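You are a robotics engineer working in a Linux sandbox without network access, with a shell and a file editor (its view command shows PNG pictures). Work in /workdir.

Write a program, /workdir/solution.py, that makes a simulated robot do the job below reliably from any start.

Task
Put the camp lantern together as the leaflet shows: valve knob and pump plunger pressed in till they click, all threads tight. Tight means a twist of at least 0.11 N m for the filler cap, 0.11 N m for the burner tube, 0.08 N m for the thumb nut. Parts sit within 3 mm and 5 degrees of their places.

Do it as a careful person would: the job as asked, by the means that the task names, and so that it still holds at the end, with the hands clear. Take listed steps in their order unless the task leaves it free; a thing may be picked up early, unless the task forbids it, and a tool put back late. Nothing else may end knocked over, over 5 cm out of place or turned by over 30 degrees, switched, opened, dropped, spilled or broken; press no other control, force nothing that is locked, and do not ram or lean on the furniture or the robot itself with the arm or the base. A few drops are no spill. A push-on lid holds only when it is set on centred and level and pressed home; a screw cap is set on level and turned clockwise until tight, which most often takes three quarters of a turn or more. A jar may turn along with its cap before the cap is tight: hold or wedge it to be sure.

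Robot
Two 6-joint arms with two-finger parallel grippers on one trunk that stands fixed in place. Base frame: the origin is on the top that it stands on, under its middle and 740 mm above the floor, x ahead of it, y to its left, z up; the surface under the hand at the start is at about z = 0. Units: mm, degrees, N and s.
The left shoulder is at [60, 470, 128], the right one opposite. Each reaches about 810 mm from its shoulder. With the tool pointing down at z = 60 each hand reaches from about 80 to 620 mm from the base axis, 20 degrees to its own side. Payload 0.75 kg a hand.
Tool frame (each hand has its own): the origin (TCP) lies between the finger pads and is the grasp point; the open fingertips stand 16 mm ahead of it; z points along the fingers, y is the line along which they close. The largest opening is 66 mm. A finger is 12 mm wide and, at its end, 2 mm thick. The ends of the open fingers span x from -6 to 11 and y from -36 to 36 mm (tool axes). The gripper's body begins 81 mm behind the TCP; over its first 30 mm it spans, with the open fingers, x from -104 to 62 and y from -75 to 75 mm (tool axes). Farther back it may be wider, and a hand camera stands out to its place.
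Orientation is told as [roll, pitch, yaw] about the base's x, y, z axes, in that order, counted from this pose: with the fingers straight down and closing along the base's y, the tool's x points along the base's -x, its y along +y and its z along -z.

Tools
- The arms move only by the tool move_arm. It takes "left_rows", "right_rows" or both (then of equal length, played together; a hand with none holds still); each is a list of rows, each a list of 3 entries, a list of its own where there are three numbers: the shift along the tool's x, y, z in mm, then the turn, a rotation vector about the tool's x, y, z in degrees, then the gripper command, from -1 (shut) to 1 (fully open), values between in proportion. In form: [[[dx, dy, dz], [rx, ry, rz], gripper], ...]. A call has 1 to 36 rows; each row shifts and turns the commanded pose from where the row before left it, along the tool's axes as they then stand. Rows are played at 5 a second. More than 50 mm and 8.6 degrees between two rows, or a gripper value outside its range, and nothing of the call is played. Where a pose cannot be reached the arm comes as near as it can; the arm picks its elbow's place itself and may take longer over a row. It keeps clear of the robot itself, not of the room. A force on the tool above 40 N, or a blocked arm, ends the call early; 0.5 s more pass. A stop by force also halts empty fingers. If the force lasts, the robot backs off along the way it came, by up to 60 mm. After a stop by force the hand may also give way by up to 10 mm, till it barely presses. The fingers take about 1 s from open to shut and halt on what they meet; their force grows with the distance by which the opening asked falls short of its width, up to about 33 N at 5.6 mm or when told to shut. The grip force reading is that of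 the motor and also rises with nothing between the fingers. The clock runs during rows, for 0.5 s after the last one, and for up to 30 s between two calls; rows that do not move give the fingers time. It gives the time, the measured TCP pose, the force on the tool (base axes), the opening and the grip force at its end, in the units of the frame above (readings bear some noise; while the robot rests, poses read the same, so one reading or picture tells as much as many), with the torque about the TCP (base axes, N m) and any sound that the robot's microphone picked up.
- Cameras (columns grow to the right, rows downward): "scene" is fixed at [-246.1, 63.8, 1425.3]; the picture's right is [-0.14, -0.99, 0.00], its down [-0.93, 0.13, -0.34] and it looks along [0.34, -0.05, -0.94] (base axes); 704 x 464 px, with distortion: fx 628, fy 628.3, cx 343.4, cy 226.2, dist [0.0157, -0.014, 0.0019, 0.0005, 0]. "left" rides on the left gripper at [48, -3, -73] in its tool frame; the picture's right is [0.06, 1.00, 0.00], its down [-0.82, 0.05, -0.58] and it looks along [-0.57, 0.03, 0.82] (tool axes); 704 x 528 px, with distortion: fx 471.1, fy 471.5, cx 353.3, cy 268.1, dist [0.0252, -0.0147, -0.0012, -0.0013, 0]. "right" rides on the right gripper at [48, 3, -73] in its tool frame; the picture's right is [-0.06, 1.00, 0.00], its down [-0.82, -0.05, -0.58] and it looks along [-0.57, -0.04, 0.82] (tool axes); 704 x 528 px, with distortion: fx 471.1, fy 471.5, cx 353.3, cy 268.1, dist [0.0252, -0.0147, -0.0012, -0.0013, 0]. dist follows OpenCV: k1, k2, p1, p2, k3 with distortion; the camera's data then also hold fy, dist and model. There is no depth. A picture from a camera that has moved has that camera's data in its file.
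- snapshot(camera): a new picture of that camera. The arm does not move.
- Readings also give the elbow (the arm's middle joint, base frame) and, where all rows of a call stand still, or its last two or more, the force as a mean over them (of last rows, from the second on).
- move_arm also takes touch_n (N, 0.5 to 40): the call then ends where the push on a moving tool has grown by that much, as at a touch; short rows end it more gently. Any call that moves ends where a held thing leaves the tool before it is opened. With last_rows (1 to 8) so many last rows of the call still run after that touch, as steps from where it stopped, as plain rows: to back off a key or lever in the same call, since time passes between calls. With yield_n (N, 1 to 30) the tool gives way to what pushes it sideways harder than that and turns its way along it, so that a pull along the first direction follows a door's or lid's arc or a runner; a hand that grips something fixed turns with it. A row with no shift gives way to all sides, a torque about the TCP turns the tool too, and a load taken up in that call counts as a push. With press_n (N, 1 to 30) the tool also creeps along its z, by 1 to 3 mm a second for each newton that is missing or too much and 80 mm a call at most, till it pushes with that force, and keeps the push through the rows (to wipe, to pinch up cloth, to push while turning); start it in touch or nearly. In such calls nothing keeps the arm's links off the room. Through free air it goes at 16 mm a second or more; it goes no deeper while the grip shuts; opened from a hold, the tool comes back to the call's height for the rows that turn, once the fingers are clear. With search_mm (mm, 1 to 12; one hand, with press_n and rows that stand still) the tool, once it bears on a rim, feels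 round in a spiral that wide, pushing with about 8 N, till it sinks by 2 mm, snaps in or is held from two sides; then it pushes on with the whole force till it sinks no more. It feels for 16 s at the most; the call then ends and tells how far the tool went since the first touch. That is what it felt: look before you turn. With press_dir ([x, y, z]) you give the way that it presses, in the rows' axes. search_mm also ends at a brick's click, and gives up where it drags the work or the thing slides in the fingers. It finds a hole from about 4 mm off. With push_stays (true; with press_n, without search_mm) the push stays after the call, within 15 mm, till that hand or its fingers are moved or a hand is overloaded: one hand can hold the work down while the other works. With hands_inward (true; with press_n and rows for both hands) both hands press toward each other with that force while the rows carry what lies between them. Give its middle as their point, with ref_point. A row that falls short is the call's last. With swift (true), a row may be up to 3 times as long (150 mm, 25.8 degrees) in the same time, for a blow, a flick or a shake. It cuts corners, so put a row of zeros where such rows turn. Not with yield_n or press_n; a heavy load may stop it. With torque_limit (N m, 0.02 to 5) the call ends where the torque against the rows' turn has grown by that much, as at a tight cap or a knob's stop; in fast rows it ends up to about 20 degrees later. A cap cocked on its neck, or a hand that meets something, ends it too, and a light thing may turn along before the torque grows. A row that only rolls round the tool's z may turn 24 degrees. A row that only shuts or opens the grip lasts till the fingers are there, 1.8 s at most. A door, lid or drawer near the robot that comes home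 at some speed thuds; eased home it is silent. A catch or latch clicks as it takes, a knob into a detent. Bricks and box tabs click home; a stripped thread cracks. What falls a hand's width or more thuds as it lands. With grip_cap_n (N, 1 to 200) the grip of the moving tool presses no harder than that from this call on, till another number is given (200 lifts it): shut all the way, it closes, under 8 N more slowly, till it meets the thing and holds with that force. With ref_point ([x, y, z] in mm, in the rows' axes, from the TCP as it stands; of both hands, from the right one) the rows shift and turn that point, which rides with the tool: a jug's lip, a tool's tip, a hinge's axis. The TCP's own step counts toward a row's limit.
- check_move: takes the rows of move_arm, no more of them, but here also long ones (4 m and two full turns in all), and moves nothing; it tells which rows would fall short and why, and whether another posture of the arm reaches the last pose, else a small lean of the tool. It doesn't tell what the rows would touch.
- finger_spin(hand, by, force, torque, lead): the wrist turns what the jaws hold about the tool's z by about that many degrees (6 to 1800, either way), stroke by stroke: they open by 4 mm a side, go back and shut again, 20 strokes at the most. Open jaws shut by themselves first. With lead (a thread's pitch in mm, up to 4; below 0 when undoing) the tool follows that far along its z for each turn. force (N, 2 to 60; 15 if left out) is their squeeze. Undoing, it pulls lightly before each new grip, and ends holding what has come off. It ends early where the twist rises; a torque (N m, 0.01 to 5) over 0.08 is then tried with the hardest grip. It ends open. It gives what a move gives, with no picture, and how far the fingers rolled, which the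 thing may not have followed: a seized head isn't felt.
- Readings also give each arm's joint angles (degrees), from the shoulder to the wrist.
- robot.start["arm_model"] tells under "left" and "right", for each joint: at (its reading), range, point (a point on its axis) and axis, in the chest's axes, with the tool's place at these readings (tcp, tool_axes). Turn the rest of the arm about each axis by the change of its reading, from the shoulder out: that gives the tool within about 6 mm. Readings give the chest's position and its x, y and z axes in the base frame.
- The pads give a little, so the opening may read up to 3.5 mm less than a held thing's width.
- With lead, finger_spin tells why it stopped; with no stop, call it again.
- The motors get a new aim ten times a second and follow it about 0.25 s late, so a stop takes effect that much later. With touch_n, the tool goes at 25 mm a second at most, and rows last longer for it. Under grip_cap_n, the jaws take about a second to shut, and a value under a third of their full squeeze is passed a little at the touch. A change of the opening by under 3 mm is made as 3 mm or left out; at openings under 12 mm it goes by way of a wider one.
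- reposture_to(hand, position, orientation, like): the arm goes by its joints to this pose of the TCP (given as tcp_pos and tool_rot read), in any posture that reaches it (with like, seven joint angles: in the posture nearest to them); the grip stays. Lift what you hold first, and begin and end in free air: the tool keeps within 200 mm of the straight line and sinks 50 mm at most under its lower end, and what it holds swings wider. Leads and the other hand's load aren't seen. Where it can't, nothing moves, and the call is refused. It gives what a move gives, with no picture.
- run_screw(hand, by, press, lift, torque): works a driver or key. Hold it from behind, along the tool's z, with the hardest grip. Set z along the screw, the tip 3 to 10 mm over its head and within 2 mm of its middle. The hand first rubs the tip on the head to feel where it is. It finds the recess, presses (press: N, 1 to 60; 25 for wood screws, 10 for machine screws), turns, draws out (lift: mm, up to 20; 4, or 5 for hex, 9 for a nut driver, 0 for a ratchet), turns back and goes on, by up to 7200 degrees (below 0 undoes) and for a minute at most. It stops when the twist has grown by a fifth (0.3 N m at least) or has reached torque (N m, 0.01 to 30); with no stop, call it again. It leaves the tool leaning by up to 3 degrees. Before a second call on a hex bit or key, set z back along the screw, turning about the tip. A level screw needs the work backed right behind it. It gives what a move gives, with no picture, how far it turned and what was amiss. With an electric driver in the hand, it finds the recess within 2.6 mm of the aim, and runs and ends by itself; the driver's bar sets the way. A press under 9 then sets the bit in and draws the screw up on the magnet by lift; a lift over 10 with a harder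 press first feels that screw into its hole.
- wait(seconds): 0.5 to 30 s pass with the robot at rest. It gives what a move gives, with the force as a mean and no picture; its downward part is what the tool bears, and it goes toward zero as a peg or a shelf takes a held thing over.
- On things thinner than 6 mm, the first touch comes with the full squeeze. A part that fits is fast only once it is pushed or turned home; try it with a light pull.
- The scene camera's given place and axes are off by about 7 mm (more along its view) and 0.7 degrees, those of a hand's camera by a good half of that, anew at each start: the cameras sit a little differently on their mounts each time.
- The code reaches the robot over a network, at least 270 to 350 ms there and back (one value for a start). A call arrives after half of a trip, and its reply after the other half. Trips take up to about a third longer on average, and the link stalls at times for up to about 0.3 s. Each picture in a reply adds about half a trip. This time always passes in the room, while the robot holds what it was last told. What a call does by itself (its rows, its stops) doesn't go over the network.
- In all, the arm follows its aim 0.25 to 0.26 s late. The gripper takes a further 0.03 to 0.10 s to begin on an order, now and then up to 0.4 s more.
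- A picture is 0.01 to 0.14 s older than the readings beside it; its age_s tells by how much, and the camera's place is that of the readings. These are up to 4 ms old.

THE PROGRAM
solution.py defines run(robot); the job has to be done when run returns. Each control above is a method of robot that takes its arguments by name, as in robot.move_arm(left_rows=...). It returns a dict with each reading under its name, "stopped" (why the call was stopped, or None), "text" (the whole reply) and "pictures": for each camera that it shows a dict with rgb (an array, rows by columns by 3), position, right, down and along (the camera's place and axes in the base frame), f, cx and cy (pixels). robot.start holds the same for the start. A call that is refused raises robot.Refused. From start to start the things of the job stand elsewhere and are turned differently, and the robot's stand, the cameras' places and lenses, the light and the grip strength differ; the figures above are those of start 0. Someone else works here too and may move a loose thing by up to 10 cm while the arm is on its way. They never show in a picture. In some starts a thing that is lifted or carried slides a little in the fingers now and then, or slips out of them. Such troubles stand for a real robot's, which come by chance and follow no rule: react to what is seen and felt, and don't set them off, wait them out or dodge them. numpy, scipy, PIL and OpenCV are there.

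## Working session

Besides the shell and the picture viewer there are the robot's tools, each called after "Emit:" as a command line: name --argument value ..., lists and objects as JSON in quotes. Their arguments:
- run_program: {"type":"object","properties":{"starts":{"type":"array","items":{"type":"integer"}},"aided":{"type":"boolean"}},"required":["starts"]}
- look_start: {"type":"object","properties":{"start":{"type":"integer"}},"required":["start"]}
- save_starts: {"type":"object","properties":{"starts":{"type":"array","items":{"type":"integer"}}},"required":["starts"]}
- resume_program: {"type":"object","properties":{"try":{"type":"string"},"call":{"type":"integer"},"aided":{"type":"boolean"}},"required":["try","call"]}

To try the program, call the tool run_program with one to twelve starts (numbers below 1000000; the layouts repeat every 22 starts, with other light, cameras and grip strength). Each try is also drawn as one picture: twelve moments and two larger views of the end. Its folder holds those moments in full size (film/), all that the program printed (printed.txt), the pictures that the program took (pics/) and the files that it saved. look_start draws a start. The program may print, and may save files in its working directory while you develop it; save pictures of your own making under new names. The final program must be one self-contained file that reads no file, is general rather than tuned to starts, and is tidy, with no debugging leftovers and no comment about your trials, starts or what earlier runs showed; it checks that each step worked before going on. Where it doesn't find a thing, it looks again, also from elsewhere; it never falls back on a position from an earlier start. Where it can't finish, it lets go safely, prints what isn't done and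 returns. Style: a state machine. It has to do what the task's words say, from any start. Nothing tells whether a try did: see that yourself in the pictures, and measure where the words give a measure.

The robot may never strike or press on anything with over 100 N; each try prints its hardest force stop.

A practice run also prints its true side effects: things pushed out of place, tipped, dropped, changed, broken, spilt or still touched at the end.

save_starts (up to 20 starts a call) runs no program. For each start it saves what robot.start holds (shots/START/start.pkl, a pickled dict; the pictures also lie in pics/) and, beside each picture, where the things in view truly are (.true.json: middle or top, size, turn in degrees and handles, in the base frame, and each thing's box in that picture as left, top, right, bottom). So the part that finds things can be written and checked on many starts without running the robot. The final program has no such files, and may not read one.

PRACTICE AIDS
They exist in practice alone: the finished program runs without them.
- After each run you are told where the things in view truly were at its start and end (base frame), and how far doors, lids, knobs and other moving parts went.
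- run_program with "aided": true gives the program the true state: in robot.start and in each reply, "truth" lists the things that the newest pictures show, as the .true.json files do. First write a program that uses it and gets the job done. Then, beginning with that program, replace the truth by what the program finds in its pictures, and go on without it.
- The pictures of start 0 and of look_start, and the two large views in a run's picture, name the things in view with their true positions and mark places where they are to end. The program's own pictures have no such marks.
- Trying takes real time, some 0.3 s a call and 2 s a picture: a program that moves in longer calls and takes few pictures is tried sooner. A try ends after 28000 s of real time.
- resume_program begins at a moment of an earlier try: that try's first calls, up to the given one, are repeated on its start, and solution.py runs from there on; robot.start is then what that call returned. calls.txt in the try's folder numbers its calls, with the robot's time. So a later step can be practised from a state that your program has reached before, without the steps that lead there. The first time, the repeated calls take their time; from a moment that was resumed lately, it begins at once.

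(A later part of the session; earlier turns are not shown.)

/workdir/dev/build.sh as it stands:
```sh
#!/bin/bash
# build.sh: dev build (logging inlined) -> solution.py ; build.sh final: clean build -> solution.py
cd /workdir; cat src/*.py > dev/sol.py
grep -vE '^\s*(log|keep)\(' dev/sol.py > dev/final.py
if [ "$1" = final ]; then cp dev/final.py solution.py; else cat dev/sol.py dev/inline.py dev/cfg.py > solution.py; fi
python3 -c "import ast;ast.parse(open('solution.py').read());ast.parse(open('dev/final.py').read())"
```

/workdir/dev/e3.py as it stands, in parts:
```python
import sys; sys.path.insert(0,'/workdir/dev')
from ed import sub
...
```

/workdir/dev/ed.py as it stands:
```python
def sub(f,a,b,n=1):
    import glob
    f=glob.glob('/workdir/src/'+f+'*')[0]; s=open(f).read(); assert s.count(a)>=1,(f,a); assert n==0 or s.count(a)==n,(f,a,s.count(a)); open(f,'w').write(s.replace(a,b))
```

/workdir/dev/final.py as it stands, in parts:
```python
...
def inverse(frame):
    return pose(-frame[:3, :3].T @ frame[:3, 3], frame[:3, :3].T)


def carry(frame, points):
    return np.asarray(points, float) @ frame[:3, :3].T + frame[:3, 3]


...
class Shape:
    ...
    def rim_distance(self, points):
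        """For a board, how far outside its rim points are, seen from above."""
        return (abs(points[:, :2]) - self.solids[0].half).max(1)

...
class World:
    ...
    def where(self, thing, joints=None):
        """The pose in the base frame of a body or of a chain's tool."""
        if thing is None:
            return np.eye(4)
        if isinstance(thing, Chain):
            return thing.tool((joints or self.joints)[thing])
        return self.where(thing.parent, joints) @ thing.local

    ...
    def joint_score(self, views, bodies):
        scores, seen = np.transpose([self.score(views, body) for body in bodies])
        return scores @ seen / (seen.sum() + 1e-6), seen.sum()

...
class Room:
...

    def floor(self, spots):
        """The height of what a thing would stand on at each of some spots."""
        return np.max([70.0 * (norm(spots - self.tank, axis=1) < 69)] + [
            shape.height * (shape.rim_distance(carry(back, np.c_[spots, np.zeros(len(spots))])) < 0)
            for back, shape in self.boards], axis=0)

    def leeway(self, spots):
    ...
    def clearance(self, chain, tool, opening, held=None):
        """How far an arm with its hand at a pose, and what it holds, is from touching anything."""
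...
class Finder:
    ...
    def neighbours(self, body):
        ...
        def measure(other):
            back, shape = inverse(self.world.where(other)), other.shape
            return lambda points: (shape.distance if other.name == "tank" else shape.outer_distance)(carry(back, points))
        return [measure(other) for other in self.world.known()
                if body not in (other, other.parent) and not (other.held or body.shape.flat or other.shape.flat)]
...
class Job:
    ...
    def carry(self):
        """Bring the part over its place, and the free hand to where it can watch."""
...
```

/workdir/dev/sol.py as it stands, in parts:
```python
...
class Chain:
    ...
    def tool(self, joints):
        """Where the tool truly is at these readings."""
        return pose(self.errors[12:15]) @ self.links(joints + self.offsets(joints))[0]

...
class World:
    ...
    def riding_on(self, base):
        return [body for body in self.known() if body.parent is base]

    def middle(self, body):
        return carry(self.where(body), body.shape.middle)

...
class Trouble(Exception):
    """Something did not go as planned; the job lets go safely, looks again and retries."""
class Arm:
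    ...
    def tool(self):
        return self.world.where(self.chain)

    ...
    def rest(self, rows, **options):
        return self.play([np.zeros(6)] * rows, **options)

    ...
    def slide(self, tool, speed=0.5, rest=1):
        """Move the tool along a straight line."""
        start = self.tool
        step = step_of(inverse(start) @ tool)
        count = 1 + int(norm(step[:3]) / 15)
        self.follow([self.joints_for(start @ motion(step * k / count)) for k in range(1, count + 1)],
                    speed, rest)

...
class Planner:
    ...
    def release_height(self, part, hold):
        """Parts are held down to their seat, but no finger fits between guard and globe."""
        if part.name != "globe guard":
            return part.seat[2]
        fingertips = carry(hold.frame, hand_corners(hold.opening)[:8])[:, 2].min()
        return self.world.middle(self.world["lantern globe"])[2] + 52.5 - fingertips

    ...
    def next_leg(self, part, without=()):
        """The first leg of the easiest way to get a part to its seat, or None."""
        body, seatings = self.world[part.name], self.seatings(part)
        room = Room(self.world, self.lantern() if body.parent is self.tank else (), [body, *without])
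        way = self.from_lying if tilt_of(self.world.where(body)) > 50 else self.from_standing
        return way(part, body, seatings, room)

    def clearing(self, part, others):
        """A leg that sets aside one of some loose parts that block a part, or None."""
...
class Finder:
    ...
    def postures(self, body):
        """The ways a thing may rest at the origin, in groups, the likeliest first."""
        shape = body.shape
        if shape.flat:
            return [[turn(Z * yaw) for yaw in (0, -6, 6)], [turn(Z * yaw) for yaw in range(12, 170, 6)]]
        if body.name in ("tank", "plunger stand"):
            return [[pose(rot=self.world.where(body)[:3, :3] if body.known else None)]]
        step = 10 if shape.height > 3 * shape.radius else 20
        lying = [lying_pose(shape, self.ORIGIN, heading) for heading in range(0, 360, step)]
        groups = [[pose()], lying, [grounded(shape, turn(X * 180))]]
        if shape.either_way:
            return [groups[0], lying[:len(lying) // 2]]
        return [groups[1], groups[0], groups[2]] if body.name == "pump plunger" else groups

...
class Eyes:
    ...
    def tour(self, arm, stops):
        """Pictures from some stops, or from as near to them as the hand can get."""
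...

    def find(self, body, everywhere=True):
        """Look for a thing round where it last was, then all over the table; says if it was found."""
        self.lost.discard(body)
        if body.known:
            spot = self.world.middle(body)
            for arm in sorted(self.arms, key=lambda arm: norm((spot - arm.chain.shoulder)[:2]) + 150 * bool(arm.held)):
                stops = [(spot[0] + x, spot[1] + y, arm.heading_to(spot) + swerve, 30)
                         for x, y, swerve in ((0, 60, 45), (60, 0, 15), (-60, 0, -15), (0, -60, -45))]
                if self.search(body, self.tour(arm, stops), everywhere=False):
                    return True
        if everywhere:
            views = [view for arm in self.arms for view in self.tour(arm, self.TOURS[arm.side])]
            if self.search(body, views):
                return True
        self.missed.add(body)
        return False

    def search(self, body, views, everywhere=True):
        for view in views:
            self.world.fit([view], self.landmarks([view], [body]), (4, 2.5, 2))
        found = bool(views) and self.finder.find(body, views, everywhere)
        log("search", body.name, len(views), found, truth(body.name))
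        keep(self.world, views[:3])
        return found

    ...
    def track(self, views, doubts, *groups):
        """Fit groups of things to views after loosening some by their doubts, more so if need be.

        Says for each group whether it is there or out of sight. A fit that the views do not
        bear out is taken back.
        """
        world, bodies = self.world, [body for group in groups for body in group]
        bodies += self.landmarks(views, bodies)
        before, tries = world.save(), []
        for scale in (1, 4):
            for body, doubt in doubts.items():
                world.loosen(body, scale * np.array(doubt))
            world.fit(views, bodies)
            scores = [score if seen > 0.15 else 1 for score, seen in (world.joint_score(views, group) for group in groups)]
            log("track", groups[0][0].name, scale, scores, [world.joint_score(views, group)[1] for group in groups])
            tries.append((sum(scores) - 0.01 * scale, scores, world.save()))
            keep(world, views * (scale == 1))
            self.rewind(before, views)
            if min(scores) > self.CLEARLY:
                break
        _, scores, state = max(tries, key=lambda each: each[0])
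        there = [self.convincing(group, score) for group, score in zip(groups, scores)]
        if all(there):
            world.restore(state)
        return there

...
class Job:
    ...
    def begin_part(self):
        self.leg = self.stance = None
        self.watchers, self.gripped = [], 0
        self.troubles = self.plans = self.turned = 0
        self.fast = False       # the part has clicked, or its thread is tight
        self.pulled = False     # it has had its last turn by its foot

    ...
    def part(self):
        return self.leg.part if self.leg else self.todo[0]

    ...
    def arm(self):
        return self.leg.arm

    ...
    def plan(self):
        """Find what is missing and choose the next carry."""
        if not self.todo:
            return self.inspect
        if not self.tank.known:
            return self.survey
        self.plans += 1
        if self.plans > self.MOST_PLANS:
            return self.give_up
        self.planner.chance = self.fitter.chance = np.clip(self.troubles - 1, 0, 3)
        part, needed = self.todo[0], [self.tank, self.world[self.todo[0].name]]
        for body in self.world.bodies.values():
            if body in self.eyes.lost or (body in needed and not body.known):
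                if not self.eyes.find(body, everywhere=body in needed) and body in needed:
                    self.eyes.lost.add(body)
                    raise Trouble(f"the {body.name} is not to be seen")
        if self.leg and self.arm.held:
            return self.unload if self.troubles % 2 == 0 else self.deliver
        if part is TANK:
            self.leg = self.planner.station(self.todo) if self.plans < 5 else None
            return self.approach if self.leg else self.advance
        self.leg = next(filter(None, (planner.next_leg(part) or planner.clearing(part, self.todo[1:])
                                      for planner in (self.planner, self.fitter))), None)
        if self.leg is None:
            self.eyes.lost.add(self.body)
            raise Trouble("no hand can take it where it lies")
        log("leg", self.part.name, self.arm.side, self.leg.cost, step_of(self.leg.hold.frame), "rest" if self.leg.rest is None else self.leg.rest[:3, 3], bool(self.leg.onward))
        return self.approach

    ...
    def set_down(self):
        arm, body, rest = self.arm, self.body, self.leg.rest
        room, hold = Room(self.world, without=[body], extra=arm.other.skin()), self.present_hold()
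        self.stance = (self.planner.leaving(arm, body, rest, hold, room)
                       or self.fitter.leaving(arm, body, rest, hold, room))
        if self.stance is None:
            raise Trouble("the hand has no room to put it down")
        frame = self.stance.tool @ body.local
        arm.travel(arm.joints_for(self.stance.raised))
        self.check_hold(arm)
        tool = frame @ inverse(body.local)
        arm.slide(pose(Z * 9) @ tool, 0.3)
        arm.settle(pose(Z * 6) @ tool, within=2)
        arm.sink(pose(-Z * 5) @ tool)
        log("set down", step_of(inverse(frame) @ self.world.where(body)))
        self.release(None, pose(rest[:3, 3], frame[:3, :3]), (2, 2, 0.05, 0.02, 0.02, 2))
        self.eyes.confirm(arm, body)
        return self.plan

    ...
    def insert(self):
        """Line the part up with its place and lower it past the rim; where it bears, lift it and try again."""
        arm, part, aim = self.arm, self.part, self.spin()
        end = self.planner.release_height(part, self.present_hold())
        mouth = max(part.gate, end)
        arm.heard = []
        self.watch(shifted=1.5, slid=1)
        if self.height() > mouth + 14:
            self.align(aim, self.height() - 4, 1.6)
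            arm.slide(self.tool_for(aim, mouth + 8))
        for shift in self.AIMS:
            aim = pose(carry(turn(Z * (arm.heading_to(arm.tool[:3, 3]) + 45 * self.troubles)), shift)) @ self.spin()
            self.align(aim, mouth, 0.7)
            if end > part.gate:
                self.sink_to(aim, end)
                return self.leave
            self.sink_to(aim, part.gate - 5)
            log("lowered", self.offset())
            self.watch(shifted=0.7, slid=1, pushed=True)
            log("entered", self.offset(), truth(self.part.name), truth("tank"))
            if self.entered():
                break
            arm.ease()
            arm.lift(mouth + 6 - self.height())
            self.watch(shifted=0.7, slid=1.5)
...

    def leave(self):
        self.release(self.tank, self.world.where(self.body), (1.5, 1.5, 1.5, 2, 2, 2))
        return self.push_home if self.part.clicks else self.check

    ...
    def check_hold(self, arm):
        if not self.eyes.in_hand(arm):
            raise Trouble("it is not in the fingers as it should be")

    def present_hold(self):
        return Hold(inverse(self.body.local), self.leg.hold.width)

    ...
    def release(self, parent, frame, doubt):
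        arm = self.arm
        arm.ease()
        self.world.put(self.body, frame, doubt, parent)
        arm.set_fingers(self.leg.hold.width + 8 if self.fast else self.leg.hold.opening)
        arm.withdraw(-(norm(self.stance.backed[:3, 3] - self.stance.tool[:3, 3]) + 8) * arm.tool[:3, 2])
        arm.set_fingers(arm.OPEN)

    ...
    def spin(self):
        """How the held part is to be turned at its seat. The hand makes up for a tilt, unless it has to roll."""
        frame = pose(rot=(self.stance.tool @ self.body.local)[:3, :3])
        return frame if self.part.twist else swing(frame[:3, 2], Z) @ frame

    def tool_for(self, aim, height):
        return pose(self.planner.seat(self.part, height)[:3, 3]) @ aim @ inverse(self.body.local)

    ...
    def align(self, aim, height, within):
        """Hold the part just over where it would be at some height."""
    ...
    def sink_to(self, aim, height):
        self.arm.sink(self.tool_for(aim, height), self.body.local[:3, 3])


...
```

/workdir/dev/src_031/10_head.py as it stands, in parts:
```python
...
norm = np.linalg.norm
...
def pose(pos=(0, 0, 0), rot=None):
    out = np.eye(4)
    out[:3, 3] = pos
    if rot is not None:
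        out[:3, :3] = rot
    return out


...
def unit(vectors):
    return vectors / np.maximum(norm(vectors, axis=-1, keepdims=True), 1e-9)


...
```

```bash
cd /workdir/dev; cat > /tmp/e.py <<'EOF'
import sys; sys.path.insert(0,'/workdir/dev')
from ed import sub
sub('84', '''        if shape.either_way:
            return [groups[0], lying[:len(lying) // 2]]
''', '''        if shape.either_way:
            return [groups[0]] + [lying[:len(lying) // 2]] * (not shape.clear)
''')
sub('85', '''    def find(self, body, everywhere=True):
        """Look for a thing round where it last was, then all over the table; says if it was found."""
        self.lost.discard(body)
''', '''    def find_missing(self, needed):
        """Search for what is lost or was never seen. A vain search is repeated only for what is needed."""
        for body in self.world.bodies.values():
            if body in self.lost or (body in needed if body in self.missed else not body.known):
                if not self.find(body) and body in needed:
                    raise Trouble(f"the {body.name} is not to be seen")

    def doubt_surroundings(self, body):
        """Take a thing and its nearest neighbours for lost, and forget those that a search has missed."""
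        world, spot = self.world, self.world.middle(body)
        loose = [other for other in world.riding_on(None) if not other.shape.flat and other not in (body, self.tank)]
        for other in sorted(loose, key=lambda other: norm((world.middle(other) - spot)[:2]) - other.shape.radius)[:2]:
            if other in self.missed:
                other.local = None
            else:
                self.lost.add(other)
        self.lost.add(body)

    def find(self, body):
        """Look for a thing round where it last was, then all over the table; says if it was found."""
        self.lost.discard(body)
        self.missed.discard(body)
''')
sub('85', '''        if everywhere:
            views = [view for arm in self.arms for view in self.tour(arm, self.TOURS[arm.side])]
            if self.search(body, views):
                return True
        self.missed.add(body)
''', '''        if self.search(body, [view for arm in self.arms for view in self.tour(arm, self.TOURS[arm.side])]):
            return True
        self.missed.add(body)
''')
sub('90', '''        part, needed = self.todo[0], [self.tank, self.world[self.todo[0].name]]
        for body in self.world.bodies.values():
            if body in self.eyes.lost or (body in needed and not body.known):
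                if not self.eyes.find(body, everywhere=body in needed) and body in needed:
                    self.eyes.lost.add(body)
                    raise Trouble(f"the {body.name} is not to be seen")
''', '''        part = self.todo[0]
        self.eyes.find_missing([self.tank, self.world[part.name]])
''')
sub('90', '''        self.leg = next(filter(None, (planner.next_leg(part) or planner.clearing(part, self.todo[1:])
                                      for planner in (self.planner, self.fitter))), None)
        if self.leg is None:
            self.eyes.lost.add(self.body)
''', '''        movable = [other for other in self.todo[1:]
                   if self.cleared[other.name] < 2 and self.world[other.name] not in self.eyes.missed]
        self.leg = next(filter(None, (planner.next_leg(part) or planner.clearing(part, movable)
                                      for planner in (self.planner, self.fitter))), None)
        if self.leg is None:
            self.eyes.doubt_surroundings(self.body)
''')
sub('90', '''        self.troubles = self.plans = self.turned = 0
''', '''        self.troubles = self.plans = self.turned = 0
        self.cleared = collections.Counter()    # how often each other part was set aside for this one
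''')
sub('90', '''        self.release(None, pose(rest[:3, 3], frame[:3, :3]), (2, 2, 0.05, 0.02, 0.02, 2))
''', '''        self.release(None, pose(rest[:3, 3], frame[:3, :3]), (2, 2, 0.05, 0.02, 0.02, 2))
        self.cleared[body.name] += 1
''')
sub('90', '''            arm.slide(self.tool_for(aim, mouth + 8))
        for shift in self.AIMS:''', '''            arm.slide(self.tool_for(aim, mouth + 8))
        if end > part.gate:
            return self.let_down
        for shift in self.AIMS:''')
sub('90', '''            if end > part.gate:
                self.sink_to(aim, end)
                return self.leave
''', '')
sub('90', '''    def leave(self):''', '''    def let_down(self):
        """A part that cannot be held right to its seat slides the last bit, and drifts toward the fingers."""
        end = self.planner.release_height(self.part, self.present_hold())
        aim = pose(1.1 * unit((self.world.middle(self.body) - self.arm.tool[:3, 3]) * [1, 1, 0])) @ self.spin()
        self.align(aim, end, 0.7)
        self.sink_to(aim, end)
        return self.leave

    def leave(self):''')
EOF
python /tmp/e.py; ./build.sh; cat inline.py; cat ../src/10_head.py
```

```text
# ---- development logging (not part of the final program)
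import os, pickle, time, traceback, resource
TN={'lantern tank':'tank','green parts board':'green board','blue parts board':'blue board'}
class Spy:
    def __init__(s,r): s.r=r; s.start=r.start; s.Refused=r.Refused; s.n=0; s.truth={}; s.clock=0; s.logf=open('calls.log','w'); s.take(r.start)
    def take(s,rep):
        for t in rep.get('truth') or []: s.truth[TN.get(t['name'],t['name'])]=t
        s.clock=rep.get('clock',s.clock)
    def __getattr__(s,k):
        def f(**a):
            s.n+=1; rep=getattr(s.r,k)(**a); s.take(rep); tx=rep.get('text','')
            s.logf.write('%d %s %s\n   %s\n'%(s.n,k,{x:(len(y) if 'rows' in x else y) for x,y in a.items()},tx.replace('\n',' | ') if k!='snapshot' else '')); s.logf.flush()
            if 'heard' in tx: log('   sound',re.findall(r"heard: (.*)",tx))
            if 'leant' in tx: log('!! LEANT',re.findall(r".*leant.*",tx))
            return rep
        return f
def fmt(x):
    if isinstance(x,(float,np.floating)): return '%.2f'%x
    if isinstance(x,np.ndarray): return '['+' '.join('%.1f'%v for v in x.ravel())+']'
    if isinstance(x,(list,tuple)): return '('+' '.join(map(fmt,x))+')'
    return str(x).replace('\n',' | ')
def log(*a):
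    LOGF.write('%4d %5.0fs '%(SPY.n,SPY.clock)+' '.join(map(fmt,a))+'\n'); LOGF.flush()
def overlay(w,v):
    im=(255*(v.image.clip(0,255)/255)**.75).astype(np.uint8)[:,:,::-1].copy()
    P=[v.project(carry(inverse(v.chain.mount),finger_edges(v.opening)[0]))]
    for b in w.known():
        s=w.sketch(v,b)
        if s: P.append(s.pixels[v.shows(s.pixels)])
    for x in np.vstack(P):
        if abs(x).max()<3000: cv2.circle(im,(int(x[0]*8+.5),int(x[1]*8+.5)),6,(255,0,255),-1,cv2.LINE_AA,3)
    return cv2.rotate(im,cv2.ROTATE_180)
def keep(w,vs):
    for v in vs: cv2.imwrite('o%04d%s.jpg'%(v.n,v.chain.side[0]),overlay(w,v),[1,80])
def truth(n):
    t=SPY.truth.get(n)
    return t and '%s z%s y%s t%s'%(t['centre'][:2],t['foot_top_z'],t['yaw'],t.get('tilt',0))
class _P(pickle.Pickler):
    def persistent_id(s,o):
        if isinstance(o,Shape): return ('shape',[n for n,x in SHAPES.items() if x is o][0])
        if isinstance(o,Part): return ('part',o.name)
        if type(o).__name__ in('Spy','FakeRobot'): return ('robot',0)
        if isinstance(o,itertools.cycle): return ('cycle',0)
        if isinstance(o,type) and globals().get(o.__name__) is o and o.__module__==__name__: return ('class',o.__name__)
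class _U(pickle.Unpickler):
    def persistent_load(s,p):
        return globals()[p[1]] if p[0]=='class' else SHAPES[p[1]] if p[0]=='shape' else {q.name:q for q in [TANK]+LEAFLET}[p[1]] if p[0]=='part' else itertools.cycle([(0,0),(12,5),(-12,0)]) if p[0]=='cycle' else None
STATES='survey plan approach pick slide_tank deliver hand_over unload set_down carry insert leave push_home tighten snug back_off pull_tight check recover give_up inspect finish'.split()
def run(robot):
    global SPY,LOGF
    SPY=Spy(robot); LOGF=open('log.txt','w'); t0=time.time()
    look=Arm.look
    def look2(self): v=look(self); v.n=SPY.n; return v
    Arm.look=look2
    if CFG.get('resume'):
        job,name,SPY.n=_U(open('/workdir/runs/%s/ck%04d.pkl'%CFG['resume'],'rb')).load()
        for a in job.arms: a.robot=SPY
    else: job,name=Job(SPY),'survey'
    def wrap(n):
        f=getattr(Job,n)
        def g(self):
            if n not in('survey','snug','back_off','finish') and not os.path.exists('ck%04d.pkl'%SPY.n): _P(open('ck%04d.pkl'%SPY.n,'wb')).dump((self,n,SPY.n))
            if n=='plan' and self.todo and self.todo[0].name==CFG.get('stop'): return None
            if n in CFG.get('hook',{}) and CFG['hook'][n](self)=='stop': return None
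            log('==',n,self.todo[0].name if self.todo else '','%.0fs'%(time.time()-t0))
            try: return f(self)
            except Trouble as e: log('!! TROUBLE',e); raise
            except Exception: log('!! TROUBLE BUG',traceback.format_exc()[-700:]); raise
        setattr(Job,n,g)
    for n in STATES:
        if hasattr(Job,n): wrap(n)
    try: job.run(getattr(job,name))
    except Exception: log(traceback.format_exc()); print(traceback.format_exc()[-400:])
    u=resource.getrusage(resource.RUSAGE_SELF)
    print('calls',SPY.n,'real %.0f cpu %.0f MB %d'%(time.time()-t0,u.ru_utime,u.ru_maxrss/1e3),'left',[p.name for p in job.todo][:1])
CFG={}
"""Assemble the camp lantern in the order of its leaflet.

The parts are found by fitting the outlines of their known shapes to the hand
cameras' pictures. The same fit calibrates both arms, whose readings are off by
millimetres and degrees. The right hand builds the lantern; the left hand
passes it what lies out of its reach. Units: mm, degrees, N, s.
"""
import collections
import contextlib
import functools
import itertools
import re
from dataclasses import dataclass, replace

import cv2
import numpy as np
from scipy.spatial import cKDTree
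from scipy.spatial.transform import Rotation

RAD = np.pi / 180
X, Y, Z = np.eye(3)
norm = np.linalg.norm


# ---------------------------------------------------------------- rigid motions

def pose(pos=(0, 0, 0), rot=None):
    out = np.eye(4)
    out[:3, 3] = pos
    if rot is not None:
        out[:3, :3] = rot
    return out


def turn(vector):
    """The pose that turns by a rotation vector given in degrees."""
    return pose(rot=cv2.Rodrigues(np.asarray(vector, float) * RAD)[0])


def inverse(frame):
    return pose(-frame[:3, :3].T @ frame[:3, 3], frame[:3, :3].T)


def carry(frame, points):
    return np.asarray(points, float) @ frame[:3, :3].T + frame[:3, 3]


def motion(step):
    """The pose made of a shift and a rotation vector."""
    return pose(step[:3]) @ turn(step[3:])


def step_of(frame):
    return np.r_[frame[:3, 3], Rotation.from_matrix(frame[:3, :3]).as_rotvec(degrees=True)]


def adjoint(frame):
    """Maps a small motion told in a frame to the same motion told in its parent."""
    rot, (x, y, z) = frame[:3, :3], frame[:3, 3]
    out = np.zeros((6, 6))
    out[:3, :3] = out[3:, 3:] = rot
    out[:3, 3:] = np.array([[0, -z, y], [z, 0, -x], [-y, x, 0]]) @ rot * RAD
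    return out


def unit(vectors):
    return vectors / np.maximum(norm(vectors, axis=-1, keepdims=True), 1e-9)


def angle_between(a, b):
    return np.arccos(np.clip(unit(a) @ unit(b), -1, 1)) / RAD


def swing(a, b):
    """The least turn that takes direction a to direction b."""
    axis = np.cross(a, b)
    if norm(axis) < 1e-9:
        axis = np.cross(a, X if abs(a[0]) < 0.9 else Y)
    return turn(unit(axis) * angle_between(a, b))


def turned_about(frame, point, rotation):
    return pose(point) @ rotation @ pose(-np.asarray(point)) @ frame


def hand_pose(pos, yaw=0.0, pitch=0.0, roll=0.0):
    """A tool pose in the robot's own terms; all angles zero is straight down."""
    return pose(pos) @ turn(Z * yaw) @ turn(Y * pitch) @ turn(X * roll) @ turn(Y * 180)
```

```bash
cd /workdir; sed -i "s/carry insert leave push_home/carry insert let_down leave push_home/" dev/inline.py; for r in runs/031_*; do echo "$r: $(awk '/== /{st=$4" "$5" "$6} /!! TROUBLE/{$1="";$2="";$3="";$4=""; print "[" st "]" $0}' $r/log.txt | sed 's/it is not in the fingers as it should be/NIF/; s/  */ /g' | tr '\n' ';')"; done
```

```text
runs/031_start103: [carry burner pan] the right arm fell short: stopped in row 17 (right hand): the held thing left the tool; the commanded pose is now the measured one;[deliver mesh mantle] NIF;
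runs/031_start107: [hand_over pump plunger] NIF;[hand_over pump plunger] the other hand does not see it;
runs/031_start109: [pick filler cap] it is gone from under the hand;
runs/031_start69: 
runs/031_start73: 
runs/031_start74: 
runs/031_start89: [insert burner tube] NIF;
runs/031_start90: [insert pump plunger] NIF;[insert valve knob] NIF;[pick steel collar] it is gone from under the hand;
runs/031_start92: [check globe guard] it does not sit in its place;
runs/031_start93: 
```

```bash
cd /workdir; dev/build.sh; awk 'length>120{print FILENAME": "FNR": "length}' dev/final.py; python - <<'EOF'
import ast,re,collections
src=open('/workdir/dev/final.py').read()
t=ast.parse(src)
names=collections.Counter(re.findall(r'[A-Za-z_]\w*',src))
for n in ast.walk(t):
    if isinstance(n,(ast.FunctionDef,ast.ClassDef)) and names[n.name]<2: print('unused def',n.name)
    if isinstance(n,ast.Name) and isinstance(n.ctx,ast.Store) and names[n.id]<2: print('unused name',n.id,n.lineno)
    if isinstance(n,ast.Attribute) and isinstance(n.ctx,ast.Store) and names[n.attr]<2: print('unused attr',n.attr,n.lineno)
for f in ast.walk(t):
    if isinstance(f,ast.FunctionDef):
        st={n.id for n in ast.walk(f) if isinstance(n,ast.Name) and isinstance(n.ctx,ast.Store)}|{a.arg for a in f.args.args}
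        ld={n.id for n in ast.walk(f) if isinstance(n,ast.Name) and isinstance(n.ctx,ast.Load)}
        u=st-ld-{'_','self'}
        if u: print(f.name,u)
EOF
cat src/30_chain.py src/40_view.py
```

```text
dev/final.py: 984: 121
dev/final.py: 1351: 129
dev/final.py: 1768: 121
dev/final.py: 1774: 121
dev/final.py: 1974: 123
dev/final.py: 2105: 123
unused def __getitem__
hides {'eye'}
# ------------------------------------------------------------------- kinematics

JOINTS = [0, 1, 3, 4, 5, 6]            # the six that move, among the seven readings
TOOL_IN_FLANGE = turn(Y * 90)[:3, :3]


class Chain:
    """One arm's links, and what has been learned about the errors of its readings."""

    # Unknowns: the camera on its mount (6), the joints' zeros (6), the foot's shift (3), sag (1).
    DOUBT = np.array([5, 5, 5, 0.6, 0.6, 0.6, 0.8, 0.8, 0.8, 2.5, 2.5, 2.5, 6, 6, 3, 0.08])
    DRIFT = np.array([0, 0, 0, 0, 0, 0, 0.003, 0.005, 0.005, 0.01, 0.01, 0.01, 0.04, 0.04, 0.04, 0])

    def __init__(self, start, side):
        model = start["arm_model"][side]
        points = np.array(model["point"])[JOINTS]
        self.side = side
        self.shoulder = points[1] + start["chest position"]
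        self.upper, self.fore = norm(points[2] - points[1]), norm(points[4] - points[2])
        self.hand = norm(model["tcp"] - points[4])
        rise = points[2] - points[1]
        self.lean = np.arctan2(rise[2], np.hypot(*rise[:2])) + model["at"][1] * RAD
        mirror = np.sign(model["axis"][0][2])
        self.signs = np.array([mirror, 1, 1, mirror, 1, mirror])
        self.low, self.high = np.array(model["range"])[JOINTS].T
        # The shoulder stays off the robot's body, and neither elbow nor wrist is stretched out.
        self.low = np.maximum(self.low, [-180, -180, 18, -120, 16, -180])
        self.high = np.minimum(self.high, [76, 180, 180, 120, 180, 180])
        self.given_mount = inverse(read_pose(start, side)) @ camera_pose(start["pictures"][side])
        self.errors = np.r_[np.zeros(15), -0.1]

    def links(self, joints):
        """The tool's pose, and each joint's axis and a point on it."""
        a = joints * self.signs
        plane = turn(Z * a[0])[:3, :3]
        slope = self.lean - a[1] * RAD
        elbow = self.shoulder + plane @ [np.cos(slope), 0, np.sin(slope)] * self.upper
        fore = plane @ turn(Y * (a[1] + a[2] - 90))[:3, :3]
        wrist = elbow + fore[:, 0] * self.fore
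        rolled = fore @ turn(X * a[3])[:3, :3]
        flange = rolled @ turn(Y * a[4])[:3, :3] @ turn(X * a[5])[:3, :3]
        axes = np.array([Z, plane[:, 1], plane[:, 1], fore[:, 0], rolled[:, 1], flange[:, 0]])
        points = np.array([self.shoulder, self.shoulder, elbow, wrist, wrist, wrist])
        tool = pose(wrist + flange[:, 0] * self.hand, flange @ TOOL_IN_FLANGE)
        return tool, axes * self.signs[:, None], points

    def solve(self, tool, stretch=False):
        """The joint angles that give a tool pose, or None where it is too far."""
        wrist = tool[:3, 3] - tool[:3, 2] * self.hand - self.shoulder
        out, span = np.hypot(*wrist[:2]), norm(wrist)
        bend = (self.upper ** 2 + span ** 2 - self.fore ** 2) / (2 * self.upper * span)
        if bend > 1 and not stretch:
            return None
        heading = np.arctan2(wrist[1], wrist[0]) / RAD
        slope = np.arctan2(wrist[2], out) + np.arccos(min(bend, 1))
        dip = np.arctan2(self.upper * np.sin(slope) - wrist[2], out - self.upper * np.cos(slope)) / RAD
        rest = (turn(Z * heading) @ turn(Y * dip))[:3, :3].T @ tool[:3, :3] @ TOOL_IN_FLANGE.T
        shoulder = (self.lean - slope) / RAD
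        return self.signs * [heading, shoulder, dip - shoulder + 90,
                             np.arctan2(rest[1, 0], -rest[2, 0]) / RAD,
                             np.arccos(np.clip(rest[0, 0], -1, 1)) / RAD,
                             np.arctan2(rest[0, 1], rest[0, 2]) / RAD]

    def forearm(self, tool):
        """The elbow and the wrist at a tool pose."""
        wrist = tool[:3, 3] - tool[:3, 2] * self.hand
        line, span = unit(wrist - self.shoulder), norm(wrist - self.shoulder)
        out = min((self.upper ** 2 + span ** 2 - self.fore ** 2) / (2 * span), self.upper)
        up = unit(Z - line * line[2]) * np.sqrt(self.upper ** 2 - out ** 2)
        return self.shoulder + line * out + up, wrist

    def load(self, joints):
        """Roughly the torque of the hand's and forearm's weight that bends each joint."""
        tool, axes, points = self.links(joints)
        arms = np.cross(tool[:3, 3] - 120 * tool[:3, 2] - points, -Z) / 1000
        return (axes * arms).sum(1) * [0, 0, 5, 9, 9, 0]

    def offsets(self, joints):
        return self.errors[6:12] + self.errors[15] * self.load(joints)

    def tool(self, joints):
        """Where the tool truly is at these readings."""
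        return pose(self.errors[12:15]) @ self.links(joints + self.offsets(joints))[0]

    def tool_slopes(self, joints):
        """How the true tool moves, in the base frame, with each unknown."""
        _, axes, points = self.links(joints + self.offsets(joints))
        out = np.zeros((6, 16))
        out[:3, 6:12] = np.cross(points + self.errors[12:15], axes).T * RAD
        out[3:, 6:12] = axes.T
        out[:3, 12:15] = np.eye(3)
        out[:, 15] = out[:, 6:12] @ self.load(joints)
        return out

    def joints_for(self, tool, margin=4.0):
        """The readings at which the tool is truly at a pose, or None where it can't be."""
        true = self.solve(pose(-self.errors[12:15]) @ tool)
        if true is None:
            return None
        joints = true - self.offsets(true)
        margins = margin * np.array([0.4, 1, 2, 1, 1, 1])
        return joints if (joints > self.low + margins).all() and (joints < self.high - margins).all() else None

    @property
    def mount(self):
        return self.given_mount @ motion(self.errors[:6])


def read_pose(reply, side):
    roll, pitch, yaw = reply[side + "_tool_rot"]
    return hand_pose(reply[side + "_tcp_pos"], yaw, pitch, roll)


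def camera_pose(picture):
    u, _, vt = np.linalg.svd(np.array([picture[axis] for axis in ("right", "down", "along")]).T)
    return pose(picture["position"], u @ vt)


# --------------------------------------------------------------------- pictures

def finger_corners(opening, sign):
    """One finger's outline as its camera sees it, from the far root round the tip to the near root."""
    corners = np.array([(-24.2, 6.6, -50), (-0.7, 0, 14.83), (9.2, 0, 14.83), (9.2, 1.77, 14.83),
                        (21.3, 28.2, -45)])
    return (corners + Y * (opening / 2 - 0.08)) * [1, sign, 1]


def finger_edges(opening):
    points, directions = [], []
    for sign in (-1, 1):
        far_root, far_tip, near_tip, outer_tip, near_root = finger_corners(opening, sign)
        for start, end, shares in ((far_root, far_tip, np.linspace(0.35, 0.96, 40)),
                                   (far_tip, near_tip, np.linspace(0.15, 0.85, 14)),
                                   (outer_tip, near_root, np.linspace(0.04, 0.45, 30))):
            points.append(start + shares[:, None] * (end - start))
            directions.append(np.tile(unit(end - start), (len(shares), 1)))
    return np.vstack(points), np.vstack(directions)


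def ramp(values, low, high):
    return np.clip((values - low) / (high - low), 0, 1)


class View:
    """A hand camera's picture, with the arm's readings at that moment."""

    def __init__(self, picture, chain, joints, openings):
        self.chain, self.opening, self.openings = chain, openings[chain], dict(openings)
        self.joints = {**joints, chain: chain.solve(camera_pose(picture) @ inverse(chain.given_mount), stretch=True)}
        self.focal = np.array([picture["f"], picture.get("fy", picture["f"])])
        self.centre = np.array([picture["cx"], picture["cy"]])
        self.size = np.array(picture["rgb"].shape[1::-1])
        self.image = cv2.GaussianBlur(self.undistorted(picture), (0, 0), 0.8)
        self.slip = np.zeros(6)
        self.mask_fingers()
        self.grains = {}
        self.colours = self.colour_maps()

    def undistorted(self, picture):
        matrix = np.vstack([np.c_[np.diag(self.focal), self.centre], Z])
        maps = cv2.initUndistortRectifyMap(matrix, np.array(picture.get("dist", np.zeros(5))), None,
                                           matrix, tuple(self.size.tolist()), cv2.CV_32FC1)
        return cv2.remap(picture["rgb"].astype(np.float32), *maps, cv2.INTER_CUBIC,
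                         borderMode=cv2.BORDER_REPLICATE).clip(0, 255)

    def project(self, points):
        """Pixels of points that are told in the camera's frame."""
        return points[..., :2] / np.maximum(points[..., 2:], 1) * self.focal + self.centre

    def finger_outline(self):
        """Points on the fingers' outlines, their pixels and the outward normals there."""
        points, directions = finger_edges(self.opening)
        back = inverse(self.chain.mount)
        pixels = self.project(carry(back, points))
        normals = unit(self.project(carry(back, points + 0.1 * directions)) - pixels)[:, ::-1] * [-1, 1]
        return points, pixels, normals * -np.sign(points[:, 1:2])

    def mask_fingers(self):
        self.free = np.zeros(self.image.shape[:2], np.int8)
        self.free[6:-6, 6:-6] = 1
        for sign in (-1, 1):
            outline = self.project(carry(inverse(self.chain.mount), finger_corners(self.opening, sign)))
            ends = [outline[i] + 1500 * unit(outline[i] - outline[j]) for i, j in ((4, 3), (0, 1))]
            outline = np.vstack([outline, ends]).round().astype(np.int32)
            cv2.fillPoly(self.free, [outline], 0)
            cv2.polylines(self.free, [outline], True, 0, 9)

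    def index(self, pixels):
        spots = np.clip(np.rint(pixels), 0, self.size - 1).astype(np.int32)
        return spots[..., 1] * self.size[0] + spots[..., 0]

    def shows(self, pixels):
        return self.free.ravel()[self.index(pixels)] > 0

    def grain(self, blur):
        """Each pixel's edge direction at twice its angle, as a vector up to 127 long on a clear edge."""
        if blur not in self.grains:
            level = cv2.blur(self.image.mean(2), (5, 5))[..., None] + 20
            gx, gy = (cv2.Sobel(self.image, cv2.CV_32F, dx, 1 - dx) / (8 * level) for dx in (1, 0))
            xx, xy, yy = (cv2.GaussianBlur((a * b).mean(2), (0, 0), blur)
                          for a, b in ((gx, gx), (gx, gy), (gy, gy)))
            floor = 0.008 ** 2 + 3 * np.median(xx + yy)
            vectors = np.dstack([xx - yy, 2 * xy]) * (127 / (xx + yy + floor))[..., None]
            self.grains[blur] = np.rint(vectors).astype(np.int8).reshape(-1, 2)
        return self.grains[blur]

    def colour_maps(self):
        """For each colour letter, how well each pixel agrees with it, from 0 to 1."""
        logs = np.log(cv2.GaussianBlur(self.image, (0, 0), 1.0) + 8)
        warm, cool, light = logs[..., 0] - logs[..., 1], logs[..., 2] - logs[..., 1], logs[..., 1]
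        grey = (abs(warm - 0.02) < 0.12) & (abs(cool + 0.08) < 0.16) & (light > np.log(95))
        if grey.mean() > 0.03:
            warm, cool = warm - np.median(warm[grey]), cool - np.median(cool[grey])
        else:
            warm, cool = warm - 0.02, cool + 0.08
        plain = ramp(np.hypot(warm, cool), 0.25, 0.14)
        maps = {
            "G": ramp(warm, -0.06, -0.16) * ramp(cool, 0.06, -0.02),
            "L": ramp(cool, 0.1, 0.22) * ramp(warm, 0.0, -0.08) * ramp(warm, -0.65, -0.5),
            "B": ramp(cool, -0.25, -0.45) * ramp(warm, 0.6, 0.45) * ramp(warm, -0.2, -0.08),
            "R": ramp(warm, 0.45, 0.7),
            "S": plain * ramp(light, np.log(45), np.log(70)),
            "D": np.maximum(ramp(light, np.log(110), np.log(80)) * ramp(np.hypot(warm, cool), 0.3, 0.15),
                            ramp(light, np.log(50), np.log(35))),
            "O": ramp(warm, 0.02, 0.09) * ramp(cool, -0.06, -0.14) * ramp(cool, -0.6, -0.45),
            "T": ramp(warm, 0.08, 0.2) * ramp(warm, 0.8, 0.6) * ramp(cool, -0.45, -0.3),
        }
        return {letter: (255 * agreement).astype(np.uint8).ravel() for letter, agreement in maps.items()}

    def find_edges(self, pixels, normals, reach):
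        """How far along each normal the likeliest edge lies, and how much it counts."""
        steps = np.arange(-reach - 1, reach + 1.01, 0.5)
        line = pixels[:, None] + normals[:, None] * steps[:, None]
        across = normals[:, None, ::-1] * [-1, 1]
        values = sum(cv2.remap(self.image, (line + side * across).astype(np.float32), None,
                               cv2.INTER_LINEAR, borderMode=cv2.BORDER_REPLICATE)
                     for side in (-1.5, 0, 1.5)) / 3
        slope = norm(values[:, 2:] - values[:, :-2], axis=2) / np.sqrt(3)
        contrast = slope[:, 1:-1] / (values[:, 2:-2].mean(2) + 20)
        peaks = (slope[:, 1:-1] >= slope[:, :-2]) & (slope[:, 1:-1] > slope[:, 2:])
        merit = peaks * np.minimum(contrast, 0.12) * np.exp(-1.4 * (steps[2:-2] / reach) ** 2)
        rows, best = np.arange(len(pixels)), merit.argmax(1)
        a, b, c = (slope[rows, best + k] for k in range(3))
        shifts = steps[best + 2] + np.clip(0.25 * (a - c) / np.minimum(a - 2 * b + c, -1e-6), -0.5, 0.5)
        return shifts, peaks[rows, best] * ramp(contrast[rows, best], 0.01, 0.04)


class Sketch:
    """What a shape at some pose should look like in a view: edge points and coloured spots."""

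    def __init__(self, view, shape, seen_at, screens=(), spacing=5.0):
        self.view, self.seen_at = view, seen_at
        eye = inverse(seen_at)[:3, 3]
        points, directions = shape.edges(eye, spacing * norm(eye - shape.middle) / view.focal[0])
        keep = self.unscreened(points, screens)
        self.points, directions = points[keep], directions[keep]
        self.pixels = self.project(self.points)
        self.normals = unit(self.project(self.points + 0.1 * directions) - self.pixels)[:, ::-1] * [-1, 1]
        front = (unit(eye - shape.skin) * shape.normals).sum(1) > 0.3
        spots = np.flatnonzero(front & (shape.colours != "-"))
        spots = np.concatenate([[]] + [thinned(spots[shape.colours[spots] == letter], 25)
                                       for letter in sorted(set(shape.colours[spots]))]).astype(int)
        spots = spots[~shape.hides(eye, shape.skin[spots]) & self.unscreened(shape.skin[spots], screens)]
        self.spots, self.letters = shape.skin[spots], shape.colours[spots]

    def project(self, points):
        return self.view.project(carry(self.seen_at, points))

    def unscreened(self, points, screens):
        points = carry(self.seen_at, points)
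        keep = points[:, 2] > 30
        for shape, seen_at in screens:
            back = inverse(seen_at)
            keep &= ~shape.hides(back[:3, 3], carry(back, points))
        return keep

    def judge(self, move=None, most=150, blur=1.0):
        """Agreement with the picture and the share in sight, for each of some moves.

        move maps points of the shape to their pixels under each move.
        """
        view = self.view
        move = move or (lambda points: self.project(points)[None])
        some = thinned(np.arange(len(self.points)), most)
        at = view.index(move(self.points[some]))
        free = view.free.ravel()[at]
        count = free.sum(1, dtype=np.float32)
        x, y = self.normals[some].T
        wanted = np.c_[x * x - y * y, 2 * x * y].astype(np.float32).ravel() / 127
        score = (view.grain(blur).take(at, 0) * free[..., None]).reshape(len(at), -1) @ wanted / (count + 3)
        total, weight = 0.7 * 0.1, 0.1
        for letter in set(self.letters):
            at = view.index(move(self.spots[self.letters == letter]))
            free = view.free.ravel()[at]
            spots = free.sum(1, dtype=np.float32)
            total = total + (view.colours[letter][at] * free).sum(1) / 255 / (spots + 2)
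            weight = weight + spots / (spots + 2)
        return score * np.minimum(total / weight / 0.7, 1), count / max(len(some), 1)

    def best_shift(self, reach):
        """The shift in the picture, up to reach pixels, at which the sketch agrees best."""
        best = np.zeros(2)
        for step, span in ((max(1.0, reach / 20), reach), (1.0, max(1.0, reach / 20))):
            shifts = best + grid(span, step)
            score, share = self.judge(lambda points: self.project(points) + shifts[:, None])
            merit = score * ramp(share, 0, 0.8 * share[len(share) // 2] + 1e-6)
            best = shifts[(merit * (1 - 0.15 * (norm(shifts, axis=1) / reach) ** 2)).argmax()]
        return best


def thinned(items, most):
    return items[np.linspace(0, len(items) - 1, most).astype(int)] if len(items) > most else items


def grid(reach, step):
    line = np.arange(-int(reach / step), int(reach / step) + 1) * step
    return np.stack(np.meshgrid(line, line), -1).reshape(-1, 2)
```

```bash
cd /workdir; awk 'length>120{print FNR": "$0}' dev/final.py
```

```text
984:         edges = [abs(shape.rim_distance(carry(back, np.c_[spots, np.zeros(len(spots))]))) for back, shape in self.boards]
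1351:     Part("pump plunger", (*PUMP_HOLE, 15.5), 70, ((69, 22, 0),), ((32, 6, 0), (21, 6, 0), (6, 14, 0), (63, 22, 0)), clicks=True),
1768:         return near * np.where((spots[..., 1] < y - 165) | ((spots[..., 1] < -130) & (spots[..., 0] > x + 170)), 0.75, 1)
1774:             return lambda points: (shape.distance if other.name == "tank" else shape.outer_distance)(carry(back, points))
1974:             if joints is not None and norm(goal[:3, 3]) > 225 and room.clearance(arm.chain, goal, arm.OPEN, arm.held) > 22:
2105:             scores = [score if seen > 0.15 else 1 for score, seen in (world.joint_score(views, group) for group in groups)]
```

```bash
cd /workdir/dev; cat > /tmp/e.py <<'EOF'
import sys; sys.path.insert(0,'/workdir/dev')
from ed import sub
sub('60', '''    def floor(self, spots):
        """The height of what a thing would stand on at each of some spots."""
        return np.max([70.0 * (norm(spots - self.tank, axis=1) < 69)] + [
            shape.height * (shape.rim_distance(carry(back, np.c_[spots, np.zeros(len(spots))])) < 0)
            for back, shape in self.boards], axis=0)
''', '''    def floor(self, spots):
        """The height of what a thing would stand on at each of some spots."""
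        points = np.c_[spots, np.zeros(len(spots))]
        boards = [shape.height * (shape.rim_distance(carry(back, points)) < 0) for back, shape in self.boards]
        return np.max([70.0 * (norm(spots - self.tank, axis=1) < 69), *boards], axis=0)
''')
sub('60', '''        edges = [abs(shape.rim_distance(carry(back, np.c_[spots, np.zeros(len(spots))]))) for back, shape in self.boards]
''', '''        points = np.c_[spots, np.zeros(len(spots))]
        edges = [abs(shape.rim_distance(carry(back, points))) for back, shape in self.boards]
''')
sub('80', '''((69, 22, 0),), ((32, 6, 0), (21, 6, 0), (6, 14, 0), (63, 22, 0)), clicks=True),''', '''((69, 22, 0),),
         ((32, 6, 0), (21, 6, 0), (6, 14, 0), (63, 22, 0)), clicks=True),''')
sub('84', '''        return near * np.where((spots[..., 1] < y - 165) | ((spots[..., 1] < -130) & (spots[..., 0] > x + 170)), 0.75, 1)
''', '''        beyond = (spots[..., 1] < y - 165) | ((spots[..., 1] < -130) & (spots[..., 0] > x + 170))
        return near * np.where(beyond, 0.75, 1)
''')
sub('84', '''            back, shape = inverse(self.world.where(other)), other.shape
            return lambda points: (shape.distance if other.name == "tank" else shape.outer_distance)(carry(back, points))
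''', '''            back = inverse(self.world.where(other))
            distance = other.shape.distance if other.name == "tank" else other.shape.outer_distance
            return lambda points: distance(carry(back, points))

''')
sub('85', '''            if joints is not None and norm(goal[:3, 3]) > 225 and room.clearance(arm.chain, goal, arm.OPEN, arm.held) > 22:
''', '''            if (joints is not None and norm(goal[:3, 3]) > 225
                    and room.clearance(arm.chain, goal, arm.OPEN, arm.held) > 22):
''')
sub('85', '''            scores = [score if seen > 0.15 else 1 for score, seen in (world.joint_score(views, group) for group in groups)]
''', '''            sights = [world.joint_score(views, group) for group in groups]
            scores = [score if seen > 0.15 else 1 for score, seen in sights]
''')
sub('85', '''scores, [world.joint_score(views, group)[1] for group in groups])''', '''scores, [seen for _, seen in sights])''')
EOF
python /tmp/e.py; ./build.sh; awk 'length>120{print FNR": "$0}' final.py; export OMP_NUM_THREADS=1; cat t5.py | head -40; timeout 500 python t10.py 031_start109
```

```text
from tools import *
LAST=int(sys.argv[1])
for st in map(int,sys.argv[2:]):
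    w,arms,T=true_world(st); P=Planner(w,arms,1); F=Planner(w,arms,0); t0=time.time(); out=[]
    tank=w['tank']; sh=arms[0].chain.shoulder[:2]; r=norm(w.middle(tank)[:2]-sh); leg=P.station(LEAFLET)
    if leg: out.append('tank %d->%d %s'%(r,norm(leg.rest[:2,3]-sh),leg.arm.side[0]+'%.0f'%leg.cost)); w.put(tank,leg.rest,[1]*6)
    for i,part in enumerate(LEAFLET[:LAST]):
        b=w[part.name]; o=part.name.split()[1][:4]+':'
        if i==3:
            leg=P.station(LEAFLET[3:])
            if leg: out.append('TANK->%d'%norm(leg.rest[:2,3]-sh)); w.put(tank,leg.rest,[1]*6)
        if not b.known: out.append(o+'?'); continue
        for k in range(6):
            leg=P.next_leg(part) or P.clearing(part,LEAFLET[i+1:])
            if not leg: o+='~'; leg=F.next_leg(part) or F.clearing(part,LEAFLET[i+1:])
            if not leg: o+='FAIL'; break
            lean=round(np.arctan2(-leg.hold.frame[0,2],-leg.hold.frame[2,2])/RAD)
            if leg.part is not part: o+='[%s]'%leg.part.name.split()[1]
            o+='%s%s(%.0f)'%(leg.arm.side[0],'%+d'%lean if lean else '',leg.cost)
            if leg.onward: o+='=>'+leg.onward.arm.side[0]+'@%d'%(leg.hold.frame@[0,0,7,1])[2]
            if leg.rest is None: break
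            o+='>'; w.put(w[leg.part.name],leg.rest,[1]*6)
        w.put(b,P.seat(part),[1]*6,tank); out.append(o)
    print(st,'%.0fs'%(time.time()-t0),' '.join(out),flush=True)
31_start109 45s shift [-1.09  3.1 ] tank:0.73(yaw 0.0) plun:0.43 knob:0.86 cap:0.72 coll:0.63(OFF [ 6.  3. -7.]) pan:0.80 tube:0.74 mant:0.82 glob:0.55 guar:0.70(OFF [-2. -1.  0.]) hood:0.76 nut:0.64 stan:0.83 boar:0.89 boar:0.88
```

```bash
cd /workdir; cat dev/cfg.py; dev/build.sh
```

```text
(no output)
```

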